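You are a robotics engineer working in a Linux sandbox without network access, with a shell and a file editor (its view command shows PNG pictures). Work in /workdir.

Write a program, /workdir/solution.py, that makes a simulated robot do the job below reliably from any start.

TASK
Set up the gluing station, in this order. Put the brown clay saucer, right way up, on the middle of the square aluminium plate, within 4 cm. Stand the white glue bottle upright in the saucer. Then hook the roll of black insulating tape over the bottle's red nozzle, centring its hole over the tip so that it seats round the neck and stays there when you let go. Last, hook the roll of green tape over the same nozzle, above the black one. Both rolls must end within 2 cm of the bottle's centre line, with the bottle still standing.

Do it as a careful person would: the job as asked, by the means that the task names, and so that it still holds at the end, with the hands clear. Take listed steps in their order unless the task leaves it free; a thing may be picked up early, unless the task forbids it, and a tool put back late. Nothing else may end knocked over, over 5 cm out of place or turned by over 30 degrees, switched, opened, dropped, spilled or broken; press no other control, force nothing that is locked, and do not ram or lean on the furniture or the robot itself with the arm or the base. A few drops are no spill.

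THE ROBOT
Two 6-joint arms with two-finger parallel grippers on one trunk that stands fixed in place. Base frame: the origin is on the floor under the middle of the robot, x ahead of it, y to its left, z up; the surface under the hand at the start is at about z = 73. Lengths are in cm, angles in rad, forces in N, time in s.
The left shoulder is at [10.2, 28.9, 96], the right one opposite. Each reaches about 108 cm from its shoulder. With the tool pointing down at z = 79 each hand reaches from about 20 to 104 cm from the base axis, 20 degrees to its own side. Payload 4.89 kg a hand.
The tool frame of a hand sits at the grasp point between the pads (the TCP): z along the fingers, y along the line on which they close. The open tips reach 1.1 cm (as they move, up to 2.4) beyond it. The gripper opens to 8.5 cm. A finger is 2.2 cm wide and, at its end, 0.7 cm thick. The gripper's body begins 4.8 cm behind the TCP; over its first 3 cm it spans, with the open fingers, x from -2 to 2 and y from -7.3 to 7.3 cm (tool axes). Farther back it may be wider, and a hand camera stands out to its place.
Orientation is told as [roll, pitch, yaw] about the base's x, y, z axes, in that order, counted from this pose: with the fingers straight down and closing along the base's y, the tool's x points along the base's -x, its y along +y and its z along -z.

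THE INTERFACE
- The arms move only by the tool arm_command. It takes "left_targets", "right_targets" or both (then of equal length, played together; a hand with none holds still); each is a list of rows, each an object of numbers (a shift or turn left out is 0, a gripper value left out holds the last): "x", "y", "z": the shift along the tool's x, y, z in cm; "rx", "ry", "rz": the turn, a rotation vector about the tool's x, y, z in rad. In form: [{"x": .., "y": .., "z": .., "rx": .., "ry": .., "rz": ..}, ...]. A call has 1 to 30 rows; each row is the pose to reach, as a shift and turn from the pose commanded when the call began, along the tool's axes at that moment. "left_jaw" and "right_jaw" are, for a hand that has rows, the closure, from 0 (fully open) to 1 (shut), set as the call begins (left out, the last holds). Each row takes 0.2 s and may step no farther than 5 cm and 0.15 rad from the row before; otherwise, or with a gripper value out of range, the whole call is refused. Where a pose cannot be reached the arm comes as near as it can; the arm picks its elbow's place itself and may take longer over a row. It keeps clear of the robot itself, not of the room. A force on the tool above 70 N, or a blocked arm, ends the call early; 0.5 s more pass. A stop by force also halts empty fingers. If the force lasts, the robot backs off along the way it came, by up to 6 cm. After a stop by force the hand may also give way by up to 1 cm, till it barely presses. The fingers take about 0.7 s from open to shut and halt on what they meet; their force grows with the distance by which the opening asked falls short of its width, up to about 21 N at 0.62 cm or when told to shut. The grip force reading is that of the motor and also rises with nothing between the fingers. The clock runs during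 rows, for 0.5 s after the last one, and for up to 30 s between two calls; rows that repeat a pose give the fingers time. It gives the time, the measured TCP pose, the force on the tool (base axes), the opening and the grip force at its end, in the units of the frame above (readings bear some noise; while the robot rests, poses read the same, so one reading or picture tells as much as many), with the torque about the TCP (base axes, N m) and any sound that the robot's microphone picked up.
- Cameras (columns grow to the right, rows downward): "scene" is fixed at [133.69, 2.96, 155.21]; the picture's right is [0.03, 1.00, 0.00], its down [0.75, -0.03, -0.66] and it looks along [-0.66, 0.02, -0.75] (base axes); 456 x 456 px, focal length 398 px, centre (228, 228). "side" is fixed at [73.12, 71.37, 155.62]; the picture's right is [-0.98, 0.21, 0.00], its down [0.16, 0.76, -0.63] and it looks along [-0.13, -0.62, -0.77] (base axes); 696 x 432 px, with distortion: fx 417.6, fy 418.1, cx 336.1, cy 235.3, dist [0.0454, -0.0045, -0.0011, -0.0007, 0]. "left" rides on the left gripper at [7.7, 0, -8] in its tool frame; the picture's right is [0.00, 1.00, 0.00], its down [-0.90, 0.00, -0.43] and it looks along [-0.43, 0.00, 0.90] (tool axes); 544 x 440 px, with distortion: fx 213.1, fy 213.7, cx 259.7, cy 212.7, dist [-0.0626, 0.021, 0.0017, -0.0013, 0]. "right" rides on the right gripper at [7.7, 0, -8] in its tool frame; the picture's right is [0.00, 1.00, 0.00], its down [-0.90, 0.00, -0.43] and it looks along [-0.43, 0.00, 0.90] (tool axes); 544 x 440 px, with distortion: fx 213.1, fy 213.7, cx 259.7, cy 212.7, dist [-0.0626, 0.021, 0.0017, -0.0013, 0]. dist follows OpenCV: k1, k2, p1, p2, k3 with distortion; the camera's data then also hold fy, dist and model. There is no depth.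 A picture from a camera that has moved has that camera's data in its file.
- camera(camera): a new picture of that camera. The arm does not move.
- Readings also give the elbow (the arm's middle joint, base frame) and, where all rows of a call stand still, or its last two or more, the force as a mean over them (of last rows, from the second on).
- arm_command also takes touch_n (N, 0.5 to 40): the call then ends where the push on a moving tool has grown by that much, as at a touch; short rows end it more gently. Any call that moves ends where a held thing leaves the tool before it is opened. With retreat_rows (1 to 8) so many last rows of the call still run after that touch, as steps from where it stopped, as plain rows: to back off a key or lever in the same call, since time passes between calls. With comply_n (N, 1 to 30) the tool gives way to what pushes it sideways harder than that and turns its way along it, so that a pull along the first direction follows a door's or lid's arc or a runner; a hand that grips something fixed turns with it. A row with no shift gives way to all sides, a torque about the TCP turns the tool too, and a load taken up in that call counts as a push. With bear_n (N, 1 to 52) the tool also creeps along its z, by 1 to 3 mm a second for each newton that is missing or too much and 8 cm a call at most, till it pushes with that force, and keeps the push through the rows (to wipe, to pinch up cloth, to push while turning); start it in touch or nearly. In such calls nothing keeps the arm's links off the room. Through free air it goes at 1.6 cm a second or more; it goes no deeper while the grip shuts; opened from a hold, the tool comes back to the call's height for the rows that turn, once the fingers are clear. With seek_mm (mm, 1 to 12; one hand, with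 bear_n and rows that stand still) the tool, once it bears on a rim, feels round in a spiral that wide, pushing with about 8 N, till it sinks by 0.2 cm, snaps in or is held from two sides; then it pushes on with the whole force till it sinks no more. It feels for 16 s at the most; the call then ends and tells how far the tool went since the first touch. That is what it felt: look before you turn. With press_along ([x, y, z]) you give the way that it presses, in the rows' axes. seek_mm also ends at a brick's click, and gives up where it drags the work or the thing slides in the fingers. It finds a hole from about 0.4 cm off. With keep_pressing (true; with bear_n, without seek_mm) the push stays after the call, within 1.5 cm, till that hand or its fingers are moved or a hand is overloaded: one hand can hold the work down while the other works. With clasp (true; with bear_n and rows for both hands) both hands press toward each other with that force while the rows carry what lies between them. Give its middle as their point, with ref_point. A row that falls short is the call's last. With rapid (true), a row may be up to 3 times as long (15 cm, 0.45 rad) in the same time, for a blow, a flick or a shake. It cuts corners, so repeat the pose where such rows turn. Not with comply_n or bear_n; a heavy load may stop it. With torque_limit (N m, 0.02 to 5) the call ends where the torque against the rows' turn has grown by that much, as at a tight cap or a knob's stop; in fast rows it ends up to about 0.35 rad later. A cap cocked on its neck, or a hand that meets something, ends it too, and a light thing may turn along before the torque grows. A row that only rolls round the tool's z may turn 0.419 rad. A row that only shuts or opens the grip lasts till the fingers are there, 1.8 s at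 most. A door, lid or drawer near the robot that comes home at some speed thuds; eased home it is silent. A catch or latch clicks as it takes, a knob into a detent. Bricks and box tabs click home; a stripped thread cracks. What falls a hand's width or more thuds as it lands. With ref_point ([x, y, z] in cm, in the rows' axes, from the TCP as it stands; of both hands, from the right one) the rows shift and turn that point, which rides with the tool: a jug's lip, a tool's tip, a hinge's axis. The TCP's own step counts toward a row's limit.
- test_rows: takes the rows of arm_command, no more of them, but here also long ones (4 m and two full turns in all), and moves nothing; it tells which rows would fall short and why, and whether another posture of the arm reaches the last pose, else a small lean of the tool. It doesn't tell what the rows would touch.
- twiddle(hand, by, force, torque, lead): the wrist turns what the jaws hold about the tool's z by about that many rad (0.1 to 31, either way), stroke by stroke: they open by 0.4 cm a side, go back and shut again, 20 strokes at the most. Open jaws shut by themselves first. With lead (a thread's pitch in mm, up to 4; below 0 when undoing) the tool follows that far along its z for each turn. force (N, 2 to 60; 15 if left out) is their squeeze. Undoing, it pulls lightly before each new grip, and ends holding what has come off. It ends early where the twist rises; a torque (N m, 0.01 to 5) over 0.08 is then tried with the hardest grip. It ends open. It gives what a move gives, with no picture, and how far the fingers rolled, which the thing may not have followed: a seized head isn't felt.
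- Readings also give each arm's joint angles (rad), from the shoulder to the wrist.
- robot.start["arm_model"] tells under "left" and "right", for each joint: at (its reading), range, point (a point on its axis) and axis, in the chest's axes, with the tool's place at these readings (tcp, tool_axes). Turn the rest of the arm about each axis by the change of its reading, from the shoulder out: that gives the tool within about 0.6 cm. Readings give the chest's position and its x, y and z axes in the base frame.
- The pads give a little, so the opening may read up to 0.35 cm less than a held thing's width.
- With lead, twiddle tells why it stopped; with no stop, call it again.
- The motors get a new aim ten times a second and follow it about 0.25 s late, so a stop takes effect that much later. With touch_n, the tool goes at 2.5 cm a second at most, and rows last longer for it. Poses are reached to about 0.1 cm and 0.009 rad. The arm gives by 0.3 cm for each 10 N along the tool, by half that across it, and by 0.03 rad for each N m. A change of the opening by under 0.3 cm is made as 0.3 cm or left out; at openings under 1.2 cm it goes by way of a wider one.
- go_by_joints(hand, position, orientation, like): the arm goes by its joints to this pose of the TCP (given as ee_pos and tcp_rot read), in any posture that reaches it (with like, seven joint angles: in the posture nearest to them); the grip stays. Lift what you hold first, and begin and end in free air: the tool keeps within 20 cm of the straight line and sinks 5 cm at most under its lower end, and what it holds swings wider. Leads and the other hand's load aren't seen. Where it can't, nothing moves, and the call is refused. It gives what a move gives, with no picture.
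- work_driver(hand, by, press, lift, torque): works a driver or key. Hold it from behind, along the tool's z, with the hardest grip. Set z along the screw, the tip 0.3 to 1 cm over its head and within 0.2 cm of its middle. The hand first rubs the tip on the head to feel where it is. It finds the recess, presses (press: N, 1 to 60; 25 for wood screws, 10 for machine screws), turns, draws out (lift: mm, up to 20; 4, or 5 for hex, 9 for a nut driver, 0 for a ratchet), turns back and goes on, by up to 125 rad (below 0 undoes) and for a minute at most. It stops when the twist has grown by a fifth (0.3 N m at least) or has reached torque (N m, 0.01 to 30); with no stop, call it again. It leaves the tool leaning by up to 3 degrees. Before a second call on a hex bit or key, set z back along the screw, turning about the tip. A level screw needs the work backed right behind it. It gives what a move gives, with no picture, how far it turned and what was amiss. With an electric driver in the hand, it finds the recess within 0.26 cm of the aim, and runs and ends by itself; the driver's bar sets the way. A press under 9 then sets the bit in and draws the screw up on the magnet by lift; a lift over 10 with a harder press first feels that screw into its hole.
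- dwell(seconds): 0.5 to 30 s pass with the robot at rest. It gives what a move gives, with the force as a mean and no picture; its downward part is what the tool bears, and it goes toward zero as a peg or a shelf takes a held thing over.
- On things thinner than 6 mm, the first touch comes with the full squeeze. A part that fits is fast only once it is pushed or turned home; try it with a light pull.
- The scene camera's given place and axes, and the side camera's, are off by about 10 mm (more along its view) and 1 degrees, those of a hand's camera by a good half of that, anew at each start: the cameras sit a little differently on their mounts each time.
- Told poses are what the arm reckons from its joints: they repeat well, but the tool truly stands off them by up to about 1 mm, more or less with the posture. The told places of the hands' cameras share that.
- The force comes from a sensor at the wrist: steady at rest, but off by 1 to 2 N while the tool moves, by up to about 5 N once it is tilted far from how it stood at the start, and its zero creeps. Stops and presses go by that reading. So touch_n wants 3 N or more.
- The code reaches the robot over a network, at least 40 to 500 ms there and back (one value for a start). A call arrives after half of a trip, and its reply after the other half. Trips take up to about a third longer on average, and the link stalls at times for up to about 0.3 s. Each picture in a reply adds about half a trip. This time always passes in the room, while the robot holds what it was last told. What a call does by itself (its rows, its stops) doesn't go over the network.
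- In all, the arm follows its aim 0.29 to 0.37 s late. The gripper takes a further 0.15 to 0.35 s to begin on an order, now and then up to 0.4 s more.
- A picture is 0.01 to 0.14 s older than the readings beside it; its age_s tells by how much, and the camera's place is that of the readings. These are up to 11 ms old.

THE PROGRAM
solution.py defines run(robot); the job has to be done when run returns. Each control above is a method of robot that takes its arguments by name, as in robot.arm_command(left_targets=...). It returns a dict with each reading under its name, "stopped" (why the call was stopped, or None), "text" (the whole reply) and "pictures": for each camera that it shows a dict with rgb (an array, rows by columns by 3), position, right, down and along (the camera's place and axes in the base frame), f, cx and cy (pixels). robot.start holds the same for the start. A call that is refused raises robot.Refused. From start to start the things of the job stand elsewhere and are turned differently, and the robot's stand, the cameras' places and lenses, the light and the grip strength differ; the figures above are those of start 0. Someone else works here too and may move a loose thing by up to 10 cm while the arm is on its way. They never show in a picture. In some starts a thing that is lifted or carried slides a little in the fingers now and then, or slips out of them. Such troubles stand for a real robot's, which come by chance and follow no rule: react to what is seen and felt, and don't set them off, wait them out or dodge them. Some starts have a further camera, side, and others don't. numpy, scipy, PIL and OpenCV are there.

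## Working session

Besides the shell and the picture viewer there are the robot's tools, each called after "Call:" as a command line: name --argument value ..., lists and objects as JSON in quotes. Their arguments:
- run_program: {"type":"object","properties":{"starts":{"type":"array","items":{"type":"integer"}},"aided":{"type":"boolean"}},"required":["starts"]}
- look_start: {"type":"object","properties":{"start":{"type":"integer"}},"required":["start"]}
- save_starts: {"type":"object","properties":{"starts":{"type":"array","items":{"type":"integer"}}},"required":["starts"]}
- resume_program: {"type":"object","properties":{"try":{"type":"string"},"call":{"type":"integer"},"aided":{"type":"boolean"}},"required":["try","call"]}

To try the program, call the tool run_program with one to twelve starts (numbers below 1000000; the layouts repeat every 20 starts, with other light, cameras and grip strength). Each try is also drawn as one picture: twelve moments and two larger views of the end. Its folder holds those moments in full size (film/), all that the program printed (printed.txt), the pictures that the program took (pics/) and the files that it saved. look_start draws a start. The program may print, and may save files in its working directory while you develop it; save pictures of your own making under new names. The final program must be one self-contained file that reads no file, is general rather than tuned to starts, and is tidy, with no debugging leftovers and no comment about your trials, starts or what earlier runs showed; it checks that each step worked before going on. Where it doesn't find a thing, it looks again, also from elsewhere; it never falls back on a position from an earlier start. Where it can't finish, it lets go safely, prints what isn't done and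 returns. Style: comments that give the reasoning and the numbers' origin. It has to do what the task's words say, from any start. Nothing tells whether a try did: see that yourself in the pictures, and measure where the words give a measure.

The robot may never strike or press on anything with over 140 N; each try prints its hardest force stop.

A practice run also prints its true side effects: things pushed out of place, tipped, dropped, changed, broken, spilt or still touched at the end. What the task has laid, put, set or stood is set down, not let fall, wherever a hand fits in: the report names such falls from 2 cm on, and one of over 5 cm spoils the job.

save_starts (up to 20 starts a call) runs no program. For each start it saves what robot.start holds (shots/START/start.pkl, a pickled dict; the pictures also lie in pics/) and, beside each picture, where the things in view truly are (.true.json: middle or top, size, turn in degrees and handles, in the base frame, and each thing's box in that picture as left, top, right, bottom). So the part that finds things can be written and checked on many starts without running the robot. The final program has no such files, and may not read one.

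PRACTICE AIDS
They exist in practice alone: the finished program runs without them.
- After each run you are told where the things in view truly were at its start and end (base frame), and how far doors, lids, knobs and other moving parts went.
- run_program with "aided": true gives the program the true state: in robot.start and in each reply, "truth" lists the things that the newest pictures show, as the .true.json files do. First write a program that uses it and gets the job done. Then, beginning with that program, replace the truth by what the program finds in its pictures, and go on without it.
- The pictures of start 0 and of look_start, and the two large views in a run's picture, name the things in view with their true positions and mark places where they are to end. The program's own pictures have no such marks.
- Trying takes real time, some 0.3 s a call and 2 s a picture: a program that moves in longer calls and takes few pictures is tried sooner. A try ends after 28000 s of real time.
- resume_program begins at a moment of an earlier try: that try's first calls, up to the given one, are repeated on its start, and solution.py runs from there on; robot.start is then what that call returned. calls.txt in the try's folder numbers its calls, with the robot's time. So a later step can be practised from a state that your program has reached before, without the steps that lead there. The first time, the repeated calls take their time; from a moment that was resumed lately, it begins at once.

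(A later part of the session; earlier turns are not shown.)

```bash
cd /workdir/dev; cat p4*.py p5*.py p6*.py
```

```text
# ---------------------------------------------------------------- finding things

# A plan of all the bench that the arms can reach, fine enough for a roll's 0.4 cm core.
CELL = 0.25
PLAN = np.mgrid[40:125:CELL, -72:72:CELL].transpose(1, 2, 0)


def within(place, radius):
    """The cells of the plan that lie so near a place."""
    return apart(PLAN, place) < radius


def plan_view(view, z, every=1):
    """The picture as seen from above, true for what lies at height z."""
    plan = PLAN[::every, ::every]
    return view.colours(np.dstack([plan, np.full(plan.shape[:2], z)]))


def ring_mean(image, inner, outer):
    """At each cell of the plan, the mean over a ring round it."""
    size = int(outer / CELL)
    radii = np.hypot(*np.mgrid[-size:size + 1, -size:size + 1]) * CELL
    kernel = ((radii >= inner) & (radii <= outer)).astype(np.float32)
    return cv2.filter2D(np.nan_to_num(image).astype(np.float32), -1, kernel / kernel.sum())


def saucer_score(view):
    colour = clay(plan_view(view, BENCH_Z + SAUCER_H))
    return ring_mean(colour, 0, SAUCER_R - 0.3) * (1 - ring_mean(colour, SAUCER_R + 0.5, SAUCER_R + 3)) ** 2


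def cap_score(view):
    """A red disc with the nozzle above it. The red label passes too, but only in single views."""
    colour = red(plan_view(view, BENCH_Z + CAP_MID))
    nozzle = ring_mean(red(plan_view(view, BENCH_Z + BOTTLE_H - 1.5)), 0, 0.5)
    return ring_mean(colour, 0, CAP_R) * (0.5 + 0.5 * nozzle) * (1 - ring_mean(colour, 2.5, 4)) ** 2


def roll_score(view, tape):
    """A ring of tape round a card core, and no more of that colour further out."""
    top = plan_view(view, BENCH_Z + ROLL_H + 0.3)        # a little up, to fit the plate too
    colour = tape(top)
    return (ring_mean(colour, CORE_R + 0.3, ROLL_R - 0.2) * ring_mean(card(top), HOLE_R - 0.2, CORE_R)
            * (1 - ring_mean(colour, ROLL_R + 0.8, ROLL_R + 2.5)) ** 2)


def locate_blobs(views, colour, radius, allowed):
    """The middles of the best few patches of this colour and size, at any height.

    Less telling than the scores above, but it also finds a thing that has fallen over.
    """
    levels, votes, found = BENCH_Z + np.arange(2, BOTTLE_H + 3, 2), [], []
    for z in levels:
        plans = [colour(plan_view(view, z)) for view in views]
        scores = [ring_mean(plan, 0, radius) * (1 - ring_mean(plan, radius + 1.5, radius + 3.5)) ** 2 for plan in plans]
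        # The best view is left out: one alone tells no height, and may show a finger there.
        votes.append((sum(scores) - np.max(scores, axis=0)) * allowed)
    votes = np.array(votes)
    while len(found) < 5 and votes.max() > 0.1:
        level, *cell = np.unravel_index(votes.argmax(), votes.shape)
        found.append(at_height(PLAN[tuple(cell)], levels[level]))
        votes[max(level - 2, 0):level + 3, within(found[-1], radius + 0.5)] = 0
    return found


PLATE_YAWS = np.radians(np.arange(0, 90, 5))


def plate_scores(view):
    """For each yaw: four straight edges, the plate's size apart, with bare bench outside them.

    Glare can turn any part of the plate as white as the bench, but its edges still show.
    """
    cell, side = 2 * CELL, sum(PLATE_SIDES) / 2
    light = np.log(plan_view(view, PLATE_Z, 2).mean(-1) + 0.1)
    slopes = np.dstack([np.nan_to_num(ndimage.gaussian_filter(light, 0.7, order=o)) for o in ((1, 0), (0, 1))])
    bench = np.nan_to_num(ramp(light, -0.35, -0.15))
    # The outlines of black things, the fingers among them, are no edges of the plate.
    usable = ndimage.minimum_filter(np.nan_to_num(light, nan=-9) > -1.0, 7)
    size = int((side * 0.71 + 3) / cell)
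    offsets = np.mgrid[-size:size + 1, -size:size + 1].transpose(1, 2, 0) * cell

    def mean_over(image, region):
        return cv2.filter2D(image.astype(np.float32), -1, (region / region.sum()).astype(np.float32),
                            borderType=cv2.BORDER_CONSTANT)

    scores = np.ones((len(PLATE_YAWS),) + light.shape, np.float32)
    for score, yaw in zip(scores, PLATE_YAWS):
        for a, b in ((yaw, yaw + math.pi / 2), (yaw + math.pi / 2, yaw)):
            across, along = heading(a)[:2], heading(b)[:2]
            edge = ramp(np.abs(slopes @ across) - 2 * np.abs(slopes @ along), 0.003, 0.02) * usable
            edge = ndimage.maximum_filter(edge, 3)         # one square has to fit both side lengths
            beside = np.abs(offsets @ along) < side / 2
            for beyond in (offsets @ across - side / 2, -offsets @ across - side / 2):
                score *= 0.05 + (mean_over(edge, beside & (np.abs(beyond) < 0.6))
                                 * mean_over(bench, beside & (np.abs(beyond - 3) < 0.6)))
    return np.sqrt(scores).repeat(2, 1).repeat(2, 2)


def locate(views, maps, least):
    """Where the views' score maps agree that a thing is (x, y); None if all score too little."""
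    votes = 0.01 * sum(maps)
    for view, scores in zip(views, maps):
        votes = votes + ndimage.maximum_filter(scores, 2 * int(view.slack / CELL) + 1)
    vote = PLAN[np.unravel_index(votes.argmax(), votes.shape)]
    places, weights = [], []
    for view, scores in zip(views, maps):
        near = scores * (np.abs(PLAN - vote).max(-1) <= view.slack + 1)
        if near.max() >= least:
            places.append(PLAN[near >= 0.95 * near.max()].mean(0))
            weights.append((near.max() / view.slack) ** 2)
    return np.average(places, axis=0, weights=weights) if places else None


def locate_plate(views):
    """The middle of the plate's top and its yaw, or None."""
    scores = [plate_scores(view) for view in views]
    middle = locate(views, [s.max(0) for s in scores], 0.45)
    if middle is None:
        return None
    near = np.linalg.norm(PLAN - middle, axis=-1) < 3
    return at_height(middle, PLATE_Z), PLATE_YAWS[sum(s[:, near].max(1) ** 2 for s in scores).argmax()]


def bench_outline(views):
    """Which cells of the plan belong to the bench: the hull of what two views show as white."""
    white = sum((plan_view(view, BENCH_Z).min(-1) > 0.75).astype(int) for view in views) >= 2
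    parts, _ = ndimage.label(ndimage.binary_opening(white, iterations=3))
    bench = parts == np.bincount(parts[parts > 0], minlength=2).argmax()
    hull = cv2.convexHull(np.argwhere(bench)[:, ::-1].astype(np.int32))
    return cv2.fillConvexPoly(np.zeros(bench.shape, np.uint8), hull, 1) > 0


def bare(rgb):
    """Pale and colourless: the bench or the plate, even in shade."""
    return (rgb.mean(-1) > 0.5) & (rgb.min(-1) > 0.72 * rgb.max(-1))


def map_clutter(views, bench):
    """What stands on the bench, as upright columns (x, y, top, radius).

    Space is free wherever some view looks through it onto something pale and colourless.
    What is left encloses the dark or coloured things, and errs on the large side.
    """
    every, levels = 3, (0.3, 1.0, 2.2, 3.5, 5.0, 6.5, 8.0, 11.0, 14.0, 17.0, 20.0)
    left = ndimage.binary_erosion(bench, iterations=int(2.5 / CELL))[::every, ::every]
    tops = np.zeros(left.shape)
    for level, above in zip(levels, levels[1:]):
        for view in views:
            free = bare(plan_view(view, BENCH_Z + level, every))
            cells = int(view.slack / (every * CELL))
            left = left & ~ndimage.minimum_filter(ndimage.binary_opening(free), 2 * cells + 1)
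        tops[left] = BENCH_Z + above
    filled = tops > 0
    return np.column_stack([PLAN[::every, ::every][filled], tops[filled], np.zeros(filled.sum())])


def map_litter(view, foot, radius):
    """What lies just round a thing and is too thin to show from afar, as columns 1 cm high."""
    around = foot + SPOKES[::2, None] * np.arange(radius + 0.6, radius + 3.5, 0.4)[:, None]
    taken = around[~bare(view.colours(around + 0.4 * UP))]
    return np.column_stack([taken + UP, np.zeros(len(taken))])


# ---------------------------------------------------------------- the arms

def slanted(azimuth, slant=SLANT):
    """Tool axes with the fingers down and along azimuth, closing level, the camera on top."""
    x = math.cos(slant) * heading(azimuth) + math.sin(slant) * UP
    z = math.sin(slant) * heading(azimuth) - math.cos(slant) * UP
    return np.column_stack([x, np.cross(z, x), z])


def tip_reach(opening):
    """How far the tips stand beyond the TCP: they swing on 5.7 cm links, from 1.1 to 2.5 cm."""
    return math.sqrt(5.7 ** 2 - (opening / 2 - 0.47) ** 2) - 3.17


def hand_spheres(opening):
    """The hand as spheres (x, y, z, radius) in tool axes."""
    half, tip = opening / 2, tip_reach(opening)
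    spheres = [(0, 0, -11.5, 3.8), (0, 0, -17, 4.3), (7.7, 0, -9.5, 3.2)]      # palm, wrist, camera
    for side in (1, -1):
        spheres += [(x, side * (half + 0.35), tip - z, 0.6) for x in (-0.6, 0.6) for z in (0.5, 2.0)]
        spheres += [(0, side * (half + 1.2), tip - 4.5, 1.5), (0, side * (3.5 + 0.42 * half), -6.3, 2.0),
                    (0, side * 2, -6.8, 2.0)]
    return np.array(spheres)


def placed(spheres, origin, axes):
    return np.column_stack([origin + spheres[:, :3] @ axes.T, spheres[:, 3]])


def clearance(spheres, columns):
    """The least gap between spheres and upright columns (x, y, top, radius)."""
    columns = columns[apart(columns, spheres[0]) < 45]
    offsets = spheres[:, None] - columns
    beside = np.maximum(np.hypot(offsets[..., 0], offsets[..., 1]) - columns[:, 3], 0)
    return (np.hypot(beside, np.maximum(offsets[..., 2], 0)) - spheres[:, 3:]).min(initial=99)


class Arm:
    """One arm: what it can reach, its moves, its last readings and its camera."""

    def __init__(self, robot, side):
        self.robot, self.side = robot, side
        self.sign = 1 if side == "left" else -1
        self.mount = np.zeros(6)
        self.asked = FULL_OPEN
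        model = robot.start["arm_model"][side]
        chest, origin = np.transpose(robot.start["chest axes"]), robot.start["chest position"]
        self.used = [j for j, (low, high) in enumerate(model["range"]) if high > low]
        self.zero, self.range, points, pivots = (np.array(model[key])[self.used]
                                                 for key in ("at", "range", "point", "axis"))
        self.points = np.vstack([points, model["tcp"]]) @ chest.T + origin
        self.pivots = pivots @ chest.T / np.linalg.norm(pivots, axis=1, keepdims=True)
        self.zero_axes = Rotation.from_matrix(chest @ np.transpose(model["tool_axes"])).as_matrix()
        self.read(robot.start)

    def read(self, reply):
        self.tcp = np.array(reply[self.side + "_ee_pos"], float)
        self.axes = Rotation.from_euler("xyz", reply[self.side + "_tcp_rot"]).as_matrix() @ POINTING_DOWN
        self.angles = np.array(reply[self.side + "_joint angles"])[self.used]
        self.opening = reply[self.side + "_grip_width"]

    def chain(self, angles):
        """For these joint angles: the joints' points and the TCP, the joints' axes, the tool's axes."""
        turn, points, pivots = np.eye(3), [self.points[0]], []
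        for pivot, link, angle in zip(self.pivots, np.diff(self.points, axis=0), angles - self.zero):
            pivots.append(turn @ pivot)
            turn = turn @ turn_by(pivot * angle)
            points.append(points[-1] + turn @ link)
        return np.array(points), np.array(pivots), turn @ self.zero_axes

    def solve(self, tcp, axes, angles):
        """Joint angles for a pose, by damped steps from the given ones; None if it is a strain."""
        for _ in range(30):
            points, pivots, now = self.chain(angles)
            error = np.r_[(tcp - points[-1]) / 30, now @ turn_between(now, axes)]     # 30 cm weigh as 1 rad
            if np.linalg.norm(error) < 2e-3:
                angles = np.r_[angles[:-1], math.remainder(angles[-1], 2 * math.pi)]
                spare = np.minimum(angles - self.range[:, 0], self.range[:, 1] - angles)
                return angles if spare.min() > 0.08 else None
            jacobian = np.vstack([np.cross(pivots, points[-1] - points[:-1]).T / 30, pivots.T])
            step = jacobian.T @ np.linalg.solve(jacobian @ jacobian.T + 1e-3 * np.eye(6), error)
            angles = angles + step * min(1, 0.4 / np.abs(step).max())
        return None

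    def spheres(self, poses, opening):
        """Forearm, wrist and hand as spheres at each of the poses; None if one is out of reach."""
        angles, result = self.angles, []
        for tcp, axes in poses:
            angles = self.solve(tcp, axes, angles)
            if angles is None:
                return None
            points = self.chain(angles)[0]
            links = np.vstack([np.linspace(points[2], points[3], 5), points[4], tcp - 24 * axes[:, 2]])
            result.append(np.vstack([placed(hand_spheres(opening), tcp, axes),
                                     np.column_stack([links, np.full(len(links), 6.0)])]))
        return result

    def bearing(self, point, inward=20):
        """The azimuth from the arm's base to a point, turned so many degrees toward the other arm."""
        x, y = point[:2] - self.points[0, :2]
        return math.atan2(y, x) - self.sign * math.radians(inward)

    def move(self, *poses, step=4.5, opening=None, settle=0, touch=None):
        """Goes straight from pose to pose, step cm a row; tells why it was stopped, if it was."""
        if opening is not None:
            self.asked = opening
        options = {self.side + "_jaw": 1 - self.asked / FULL_OPEN}
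        if touch:
            options["touch_n"] = touch
        poses = list(poses) or [(self.tcp, self.axes)]
        poses += poses[-1:] * settle
        # One call takes 30 rows, of at most 5 cm and 0.15 rad.
        for _ in range(10):
            rows, last = [], (self.tcp, self.axes)
            while poses and len(rows) < 30:
                shift, turn = poses[0][0] - last[0], turn_between(last[1], poses[0][1])
                count = math.ceil(max(np.linalg.norm(shift) / step, np.linalg.norm(turn) / 0.14, 1))
                last = poses.pop(0) if count == 1 else (last[0] + shift / count, last[1] @ turn_by(turn / count))
                row = np.r_[(last[0] - self.tcp) @ self.axes, turn_between(self.axes, last[1])]
                rows.append(dict(zip(("x", "y", "z", "rx", "ry", "rz"), row.tolist())))
            reply = self.robot.arm_command(**{self.side + "_targets": rows}, **options)
            self.read(reply)
            if reply["stopped"] or not poses:
                return reply["stopped"]
        return "the arm does not get there"

    def shifted(self, shift):
        return self.tcp + shift, self.axes

    def swing(self, tcp, axes):
        """Poses that lead to this one by the way round for which the wrist has room."""
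        angles = self.solve(tcp, axes, self.angles)
        if angles is None or abs(angles[-1] - self.angles[-1]) < 2:
            return [(tcp, axes)]
        return [((self.tcp + tcp) / 2, self.chain((self.angles + angles) / 2)[2]), (tcp, axes)]

    def set_opening(self, opening):
        """The fingers take up to 0.75 s to begin and 0.7 s for a full stroke: five rows and a call's end."""
        self.move(opening=opening, settle=4)

    def holds(self):
        """Empty fingers go on to the opening that was asked."""
        return self.opening > self.asked + 0.3

    def picture(self):
        return self.robot.camera(camera=self.side)["pictures"][self.side]

    def look(self):
        return View(self.picture(), self.mount)


# ---------------------------------------------------------------- the things and their grasps

class Thing:
    """A thing of the job. All are gripped on a round part, so any azimuth of the hand will do.

    A stance is the hand's (azimuth, slant). foot is the middle of the thing's underside; if
    it leans, foot is where that would be were it turned upright about its middle.

    Each kind gives:
    outline        its (height, radius) steps, as an obstacle
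    middle         the height at which it is gripped
    mark           the height of the circle by which it is measured
    colour, blob   its colour and that patch's radius, to find it however it lies
    parts          its solids and their colours, for fit_pose
    least_score    below this its score is not believed
    in_pad         where its middle lies from the TCP when it is held (tool axes)
    gap, squeeze   the openings to come in with and to ask for in holding it. The full force
                   comes 0.62 cm short of its width; a little more makes a loss show clearly
    carry_z, pace  the height of its foot and the cm a row when it is carried
    slants         the hand's slants for setting it right, in degrees, best first. Below -30
                   the camera would meet the bench
    tolerance      how far from its goal it may be left: half of what the task allows, or less
    """
    gap = FULL_OPEN
    height_doubt = 1.5                       # of a height that is measured by apparent size
    level = math.radians(8)                  # a tilt that the usual look and grasp put up with

    def __init__(self, name):
        self.name, self.foot, self.axis = name, None, UP
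        self.done, self.tries = False, 0
        self.upset = False                   # it may have fallen since it was last measured
        self.askew = False                   # it does not rest squarely on anything known
        self.missed = []                     # azimuths at which a grasp failed

    def tilt(self):
        return math.acos(min(abs(self.axis[2]), 1))

    def droop(self):
        """About how far its lower edge is under foot."""
        return 0.85 * self.outline[0][1] * math.sin(self.tilt())

    def stances(self, arm, foot):
        """(cost, stance) to hold it upright. Straight along its bearing, the wrist is at its stop."""
        return [(abs(inward - 20) / 5, (arm.bearing(foot, inward), SLANT)) for inward in range(10, 101, 10)]

    def all_stances(self, arm, foot):
        """(cost, stance) for every way that the pads can close, to set it right."""
        return [(rank, (arm.bearing(foot, inward), math.radians(slant)))
                for inward in range(10, 191, 10) for rank, slant in enumerate(self.slants)]

    def grasps(self, arm):
        """(cost, stance) to pick it up. The pads must close within 20 degrees of square to its axis."""
        if not self.askew:
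            return self.stances(arm, self.foot)
        skews = [(abs(slanted(*stance)[:, 1] @ self.axis), cost, stance)
                 for cost, stance in self.all_stances(arm, self.foot)]
        return [(cost + 200 * skew ** 2, stance) for skew, cost, stance in skews if skew < 0.34]

    def hand_axes(self, arm, stance):
        return slanted(*stance)

    def to_tcp(self, axes):
        """From its foot to the TCP, when a hand with these axes holds it."""
        return UP * self.middle - axes @ self.in_pad

    def way_out(self, axes):
        return UP

    def pose(self, arm, foot, stance, back=0.0):
        """The hand's pose for holding it at foot, or so many cm back along its way in."""
        axes = self.hand_axes(arm, stance)
        return foot + self.to_tcp(axes) + back * self.way_out(axes), axes

    def columns(self):
        return np.array([[*self.foot[:2], self.foot[2] + height, radius] for height, radius in self.outline])

    def spheres(self, foot):
        """Its lower edge, which is what would meet anything that stands on the bench."""
        ring = foot + UP + SPOKES[::6] * (self.outline[0][1] - 1)
        return np.column_stack([ring, np.ones(len(ring))])

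    def measure(self, view, guess):
        """Its foot, from a near picture and a guess good to about 1 cm; None if it isn't there."""
        centre, good = self.fit(view, guess + UP * self.mark)
        return centre - UP * self.mark if good else None


class Saucer(Thing):
    """Wider than the hand opens, it is pinched by its near wall, the tips half way down it."""
    outline, middle, mark = [(SAUCER_H, SAUCER_R)], SAUCER_H / 2, SAUCER_H
    colour, blob = staticmethod(clay), SAUCER_R
    parts = [([(-middle, SAUCER_R - 1.6), (middle - 0.4, SAUCER_R), (middle, SAUCER_R - 0.1)], clay)]
    least_score = 0.5
    in_pad = np.array([0, 0, tip_reach(SAUCER_WALL)])
    gap, squeeze = SAUCER_WALL + 1.6, 0.0
    carry_z, pace = PLATE_Z + 2.5, 2.5       # held by one side, it may droop
    tolerance, level = 2.0, math.radians(3)

    def score(self, view):
        return saucer_score(view)

    def fit(self, view, guess):
        centre, share = fit_circle(view, guess, SAUCER_R, clay, 1.5)
        return centre, share > 0.55          # the fingers may hide a third of the rim

    def stances(self, arm, foot):
        return [(abs(inward) / 5, (arm.bearing(foot, inward), WALL_LEAN)) for inward in range(-40, 71, 10)]

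    def grasps(self, arm):
        """It can only lean a little, on an edge, and the pinch itself levels it."""
        return self.stances(arm, self.foot)

    def hand_axes(self, arm, stance):
        return slanted(*stance) @ turn_by(UP * arm.sign * math.pi / 2)

    def to_tcp(self, axes):
        ahead = unit(at_height(axes[:, 2], 0))
        return super().to_tcp(axes) - 6.0 * unit(ahead - (ahead @ self.axis) * self.axis)

    def way_out(self, axes):
        return -axes[:, 2]


class Bottle(Thing):
    """Gripped by the cap, it hangs plumb; the pads' lower corners stay above the shoulder."""
    outline, middle, mark = [(NECK_SEAT + 2 * ROLL_H, BOTTLE_R), (BOTTLE_H, CAP_R)], CAP_MID, CAP_TOP
    colour, blob = staticmethod(red), 2.0
    parts = [([(-0.6, CAP_R), (0.9, CAP_R)], red), ([(0.9, 0.7), (BOTTLE_H - CAP_MID, 0.3)], red)]
    least_score = 0.45
    in_pad = np.array([-0.2, 0, tip_reach(2 * CAP_R) - 0.85])
    squeeze = 2 * CAP_R - 0.9
    carry_z, pace = PLATE_Z + 1.6, 2.0
    slants = (0, 15, -15, 30, -30, 45)       # any flatter, and the palm meets a lying bottle
    tolerance = 1.3                          # further out it would stand on the saucer's wall

    def score(self, view):
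        return cap_score(view)

    def fit(self, view, guess):
        centre, share = fit_circle(view, guess, CAP_R, red, 1.0)
        return centre, share > 0.65


class Roll(Thing):
    """Gripped across its outside, which leaves the hole free; the pads' lower corners 0.3 cm up."""
    outline, middle, mark = [(ROLL_H, ROLL_R)], ROLL_H / 2, ROLL_H
    blob = ROLL_R
    in_pad = np.array([-0.65, 0, tip_reach(2 * ROLL_R) - 0.47])
    squeeze = 2 * ROLL_R - 1.0
    carry_z, pace = PLATE_Z + 1.6, 3.0
    slants = (45, 60, 0, -15, -30, 30, 15)   # from the outer ones it can be pitched furthest
    tolerance, height_doubt = 0.7, 0.3

    def __init__(self, name, colour, edge, least_score):
        super().__init__(name)
        self.colour, self.least_score = colour, least_score
        self.parts = [([(-self.middle, ROLL_R), (self.middle, ROLL_R)], edge), ([(self.middle, CORE_R)], tan)]

    def score(self, view):
        return roll_score(view, self.colour)

    def fit(self, view, guess):
        """The core's outer edge: first by its colour, then more sharply with its brightness too.

        The brightness is capped, or glare seen through the hole would make a stronger edge.
        """
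        rough, _ = fit_circle(view, guess, CORE_R, tan, 1.0)
        centre, share = fit_circle(view, rough, CORE_R, lambda rgb: np.minimum(rgb[..., 0], 0.8) + tan(rgb), 0.3)
        tape = np.nan_to_num(self.colour(view.colours(centre + SPOKES[None] * (CORE_R + ROLL_R) / 2)))
        return centre, share > 0.65 and tape.mean() > 0.3
```

```bash
cd /workdir/dev; cat tail.py ed.py show.py summ.py t_plan.py t_insp.py t_fit.py; ls /workdir /workdir/runs
```

```text
# ================= development wrapper =================
import sys, pickle, traceback, time as _time
import random
LOG = []
DROPS = {}
#DROPS
class Spy:
    def __init__(s, robot):
        s._r = robot; s.start = robot.start; s.Refused = robot.Refused; s.n = 0; s.truth = robot.start.get('truth'); s.t = 0; s.last = {}
    def _things(s):
        o = []
        for t in s.truth or []:
            if t['name'] in ('clay saucer', 'glue bottle', 'insulating tape'):
                key = t['name'][:3]; v = tuple(t['centre']) + (t['tilt'],)
                old = s.last.setdefault(key, [])
                if not any(np.abs(np.subtract(v, w)).max() < 0.15 for w in old[-4:]):
                    o.append(f"{key}{tuple(t['centre'])}t{t['tilt']}"); old.append(v)
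        return ' '.join(o)
    def _drop(s, kw):
        """Test only: lets the load go part way through a move, to exercise the recovery."""
        f = sys._getframe(2); names = []
        while f:
            names.append(f.f_code.co_name)
            if f.f_code.co_name == 'carry': thing = f.f_locals['thing']
            f = f.f_back
        if 'carry' not in names: return None
        phase = names[names.index('carry') + 1]
        key = (thing.name[:3], 'way' if phase == 'bring' else phase)
        if not DROPS.get(key): return None
        lo, hi, *fling = DROPS[key].pop(0)
        side = 'left' if 'left_targets' in kw else 'right'; rows = kw[side + '_targets']; jaw = kw[side + '_jaw']
        k = int(round(random.uniform(lo, hi) * len(rows)))
        V = np.array([[r[c] for c in ('x', 'y', 'z', 'rx', 'ry', 'rz')] for r in rows]); k = min(k, len(V) - 1)
        base = np.zeros(6)
        if k: s._r.arm_command(**{side + '_targets': rows[:k], side + '_jaw': jaw}); s.n += 1; base = V[k - 1]
        B = turn_by(base[3:])
        rest = [dict(zip(('x', 'y', 'z', 'rx', 'ry', 'rz'), np.r_[(v[:3] - base[:3]) @ B, turn_between(B, turn_by(v[3:]))].tolist())) for v in V[k:k + 4]]
        if fling:
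            a = random.uniform(0, 6.28); w = np.array([math.cos(a), math.sin(a), 0]) * fling[0] @ ST.working.axes @ B
            s._r.arm_command(**{side + '_targets': [dict(zip(('rx', 'ry', 'rz'), (w * i / 8).tolist())) for i in range(1, 9)]}); s.n += 1
            rest = [{}] * 4
        s._r.arm_command(**{side + '_targets': rest, side + '_jaw': max(0, jaw - 0.27)}); s.n += 1
        rep = s._r.arm_command(**{side + '_targets': [{}] * 2}); rep['stopped'] = 'the held thing left the tool (forced)'
        t = [t for t in rep.get('truth', []) if 'centre' in t and t['name'] in ('clay saucer', 'glue bottle', 'insulating tape')]
        print('FORCED', key, k, '/', len(V), rep[side + '_ee_pos'])
        return rep
    def __getattr__(s, name):
        def call(**kw):
            rep = s._drop(kw) if name == 'arm_command' else None
            if rep is None: rep = getattr(s._r, name)(**kw)
            s.n += 1
            s.truth = rep.get('truth', s.truth); s.t = rep.get('time', s.t)
            who = '<'.join(f.name for f in traceback.extract_stack()[-2:-6:-1] if f.name not in ('move', 'picture', 'look', 'run', '_run', 'put_in_place', '<listcomp>', 'carry'))
            if name == 'arm_command':
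                side = 'left' if 'left_targets' in kw else 'right'
                print(f"#{s.n} t{s.t:.1f} {side[0]} {who} n{len(kw[side+'_targets'])} {rep[side+'_ee_pos']} w{rep[side+'_grip_width']} Fz{rep[side+'_force'][2]} {(rep['stopped'] or '')[:32]} {s._things()}")
            elif name == 'camera':
                LOG.append(dict(n=s.n, cam=kw['camera'], who=who, pic=rep['pictures'][kw['camera']], truth=rep.get('truth')))
                print(f"#{s.n} pic {kw['camera']} {who} {s._things()}")
            else:
                print(f"#{s.n} t{s.t:.1f} {name} {s._things()}")
            return rep
        return call
_run = run
_init = Station.__init__
def _spy_init(self, robot):
    global ST
    _init(self, robot); ST = self
Station.__init__ = _spy_init
_watch = Station.watch
def _spy_watch(self, arm, thing):
    v = _watch(self, arm, thing); print('    watch', thing.name, thing.foot.round(2) if v[1] else None); return v
Station.watch = _spy_watch
_choose = Station.choose_grasp
def _spy_choose(self, thing, view):
    r = _choose(self, thing, view); print('    choose', r[0].side, np.degrees(r[1:]).round().ravel(), 'bearing', round(math.degrees(r[0].bearing(thing.foot, 0)))); return r
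Station.choose_grasp = _spy_choose
_fit = fit_pose
def fit_pose(views, guess, parts):
    t0 = _time.time(); r = _fit(views, guess, parts); print('    fit_pose guess', guess.round(1), '->', r[0].round(2), r[1].round(2), 'tilt', round(math.degrees(math.acos(r[1][2]))), 'score', round(float(r[2]), 2), 'time', round(_time.time() - t0, 1)); return r
_centre = Station.centre
def _spy_centre(self, *a):
    r = _centre(self, *a); print('    centre slid', r[0].round(2), 'shift', None if r[1] is None else r[1].round(2)); return r
Station.centre = _spy_centre
_still = Station.still_done
def _spy_still(self, thing, view):
    r = _still(self, thing, view); print('    still' if r else 'NOT STILL', thing.name, thing.foot.round(2)); return r
Station.still_done = _spy_still
def run(robot):
    out = sys.stdout; sys.stdout = open('out.txt', 'w', buffering=1)
    try:
        _run(Spy(robot))
    except Exception:
        traceback.print_exc(file=sys.stdout); print(traceback.format_exc()[-400:], file=out)
    finally:
        state = {k: getattr(ST, k, None) for k in ('plate', 'plate_yaw', 'clutter')}
        state['mounts'] = {a.side: a.mount for a in ST.arms}
        print('state', state['plate'], state['plate_yaw'], state['mounts'])
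        pickle.dump(dict(log=LOG, start={k: v for k, v in robot.start.items()}, **state), open('log.pkl', 'wb'))
        sys.stdout.close(); sys.stdout = out
        print(''.join(l for l in open('out.txt') if l[0] not in '# s'), end='')
def sub(f,a,b):
    s=open(f).read(); assert s.count(a)==1,(f,a,s.count(a)); open(f,'w').write(s.replace(a,b))
def between(f,a,b,new):
    """replace from the start of a up to (not including) b"""
    s=open(f).read(); assert s.count(a)==1,(f,a,s.count(a)); i=s.index(a); j=s.index(b,i+1) if b else len(s)
    open(f,'w').write(s[:i]+new+s[j:])
import sys,re
d,pat=sys.argv[1:3]; b,a=int(sys.argv[3]),int(sys.argv[4])
L=[l for l in open(f'/workdir/runs/{d}/out.txt').read().split('\n') if not re.match(r'#\d+ pic \S+ \S* *$',l)]
keep=set()
for i,l in enumerate(L):
    if re.search(pat,l): keep|=set(range(max(0,i-b),min(len(L),i+a+1)))
last=-2
for i in sorted(keep):
    if i!=last+1: print('...')
    print(re.sub(r'<?_spy_\w+|<attempt|<work|<find','',L[i])[:165]); last=i
import sys,glob,re
for d in sorted(sum((glob.glob(f'/workdir/runs/{a}*') for a in sys.argv[1:]),[])):
    L=open(d+'/out.txt').read().split('\n'); print(d.split('/')[-1])
    for i,l in enumerate(L):
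        if l.startswith('FORCED'):
            st=[]
            for m in L[i+1:i+7]: st+=re.findall(r'(?:cla|glu|ins)\([^)]*\)t\d+',m)
            print('  ',l[7:],'->',st[-1:] if st else '')
        elif l and l[0] not in '# s' and 'slipped' not in l: print('      ',l[:150])
import sys,glob,pickle,time
exec(open('/workdir/dev/core.py').read())
np.set_printoptions(precision=1,suppress=True,linewidth=200)
for d in sorted(sum((glob.glob(f'/workdir/runs/{a}*') for a in sys.argv[1:]),[])):
    D=pickle.load(open(d+'/log.pkl','rb'))
    class R: start=D['start']
    S=Station(R); S.plate,S.plate_yaw,S.clutter=D['plate'],D['plate_yaw'],D['clutter']
    T=D['start']['truth']+[t for l in D['log'][:6] for t in l['truth']]
    def get(n,f=lambda t:True): return next(at_height(t['centre'],73) for t in T if t['name']==n and f(t))
    S.saucer.foot=get('clay saucer'); S.bottle.foot=get('glue bottle')
    rolls=np.unique(np.array([t['centre'] for t in T if t['name']=='insulating tape']),axis=0)
    v=View(D['start']['pictures']['scene']); rolls=sorted(rolls,key=lambda c:np.nan_to_num(green(v.colours(c+SPOKES[None]*2.6))).mean())
    S.rolls[0].foot,S.rolls[1].foot=at_height(rolls[0],73),at_height(rolls[-1],73)
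    for a in S.arms:
        for az in (-50,-100): a.angles=a.solve(a.tcp,slanted(a.sign*math.radians(az),0),a.angles)
        p=np.array(PARK)*[1,a.sign,1.]; a.angles=a.solve(p,slanted(a.bearing(p)),a.angles)
    map_litter=lambda *a: np.zeros((0,4))
    o=[]
    for th in S.things:
        t0=time.time(); arm,st,en=S.choose_grasp(th,None); S.working=arm
        end=S.plate if th is S.saucer else at_height(S.goal(th),PLATE_Z)-BESIDE*heading(en[0])
        way=S.plan_carry(arm,th,st,end,en); P=np.array([p for p,_ in way])
        z=(way[0][0]-th.to_tcp(way[0][1]))[2]
        sp=arm.spheres(way,th.squeeze+1); cols=S.obstacles(th)
        o.append(f"{th.name[:3]} {arm.side[0]} z{z-73:.0f} L{np.linalg.norm(np.diff(P,axis=0),axis=1).sum():.0f} c{min(clearance(s,cols) for s in sp):.1f}/{min(clearance(th.spheres(p-th.to_tcp(a)),cols) for p,a in way):.1f} {time.time()-t0:.1f}s")
        th.foot=S.goal(th)
    print(d[-11:],' | '.join(o),'tall',(S.clutter[:,2]>82).sum())
import sys,glob,pickle,time
exec(open('/workdir/dev/core.py').read())
from mont import mont
np.set_printoptions(precision=2,suppress=True,linewidth=200)
def triples(prefixes):
    for d in sorted(sum((glob.glob(f'/workdir/runs/{a}*') for a in prefixes),[])):
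        D=pickle.load(open(d+'/log.pkl','rb')); L=D['log']; txt=open(d+'/out.txt').read().split('\n')
        for i,l in enumerate(L):
            if l['who'].startswith('inspect') and not L[i-1]['who'].startswith('inspect'):
                k=next(j for j,s in enumerate(txt) if s.startswith(f"#{l['n']} "))
                name=next(s for s in txt[k::-1] if s.startswith('    watch')).split()[1]
                views=[View(x['pic'],D['mounts'][x['cam']]) for x in L[i-1:i+2]]
                kind={'saucer':'clay saucer','glue':'glue bottle'}.get(name,'insulating tape')
                T=[t for x in L[i-1:i+2] for t in x['truth'] if t['name']==kind]
                if kind=='insulating tape': T=[t for t in T if (np.nan_to_num(green(views[0].colours(np.array(t['centre'])+SPOKES[None]*np.array([1.,2,2.7])[:,None,None]))).mean()>.08)==(name=='green')] or T
                t=min(T,key=lambda t:apart(np.array(t['centre']),views[0].tcp)) if T else None
                yield d[-11:],l['n'],name,views,t,D,[x['pic']['rgb'] for x in L[i-1:i+2]]
if __name__=='__main__':
    ims=[]
    for d,n,name,views,t,D,P in triples(sys.argv[1:]):
        if (d[-2:],n) in (('47',203),): pass
        if t and t['tilt']>20 and apart(np.array(t['centre']),views[0].tcp)<8:
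            print(d,n,name,t['centre'],t['tilt'],t['yaw'])
            row=[]
            for v,p in zip(views,P):
                c=v.pixels(np.array(t['centre'])).round().astype(int); p=np.pad(p,((70,70),(70,70),(0,0)))
                row.append(cv2.resize(p[c[1]:c[1]+140,c[0]:c[0]+140],(210,210)))
            ims.append((d,name,np.hstack(row)))
    seen={}
    for d,name,im in ims: seen.setdefault((d,name),im)
    mont(list(seen.values())[:10],2)
from t_insp import *
import t_insp
TH={'saucer':Saucer('s'),'glue':Bottle('b'),'black':Roll('k',black,dark,.25),'green':Roll('g',green,green,.12)}
for d,n,name,views,t,D,P in triples(sys.argv[1:]):
    th=TH[name]; t0=time.time()
    free=np.ones(PLAN.shape[:2],bool); free[tuple(np.round((D['clutter'][:, :2] - PLAN[0, 0]) / CELL).astype(int).T)]=False
    G=locate_blobs(views,th.colour,th.blob,ndimage.minimum_filter(free,3)&within(views[0].tcp,13+th.middle)); t1=time.time()
    F=[fit_pose(views,g,th.parts) for g in G]
    if not F: print(d,n,name,'none'); continue
    k=int(np.argmax([f[0] for f in F])); sc,m,ax=F[k]
    half={'glue':8.75-CAP_MID}.get(name,0)
    print(d[-7:],n,name,k,np.array([f[0] for f in F]),'tilt',round(math.degrees(math.acos(ax[2]))),t and t['tilt'],'err',t and m+half*ax-t['centre'],t and round(float(apart(np.array(t['centre']),views[0].tcp))),f'{t1-t0:.1f}+{time.time()-t1:.1f}s')
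/workdir:
dev
pics
runs
shots
solution.py
start0
tools_ls.py
view

/workdir/runs:
002_start13
003_start13
004_start10
004_start14
004_start18
004_start2
004_start3
004_start5
004_start6
004_start8
005_start18
005_start5
005_start8
006_start13
007_start10
007_start14
007_start16
007_start18
007_start2
007_start3
007_start5
007_start8
008_start20
008_start21
008_start22
008_start24
008_start25
008_start26
008_start27
008_start28
008_start29
008_start30
008_start31
008_start32
009_start40
009_start41
009_start43
009_start44
009_start46
009_start47
009_start49
009_start55
010_start40
010_start41
010_start46
010_start47
010_start49
010_start55
011_start40
012_start40
```

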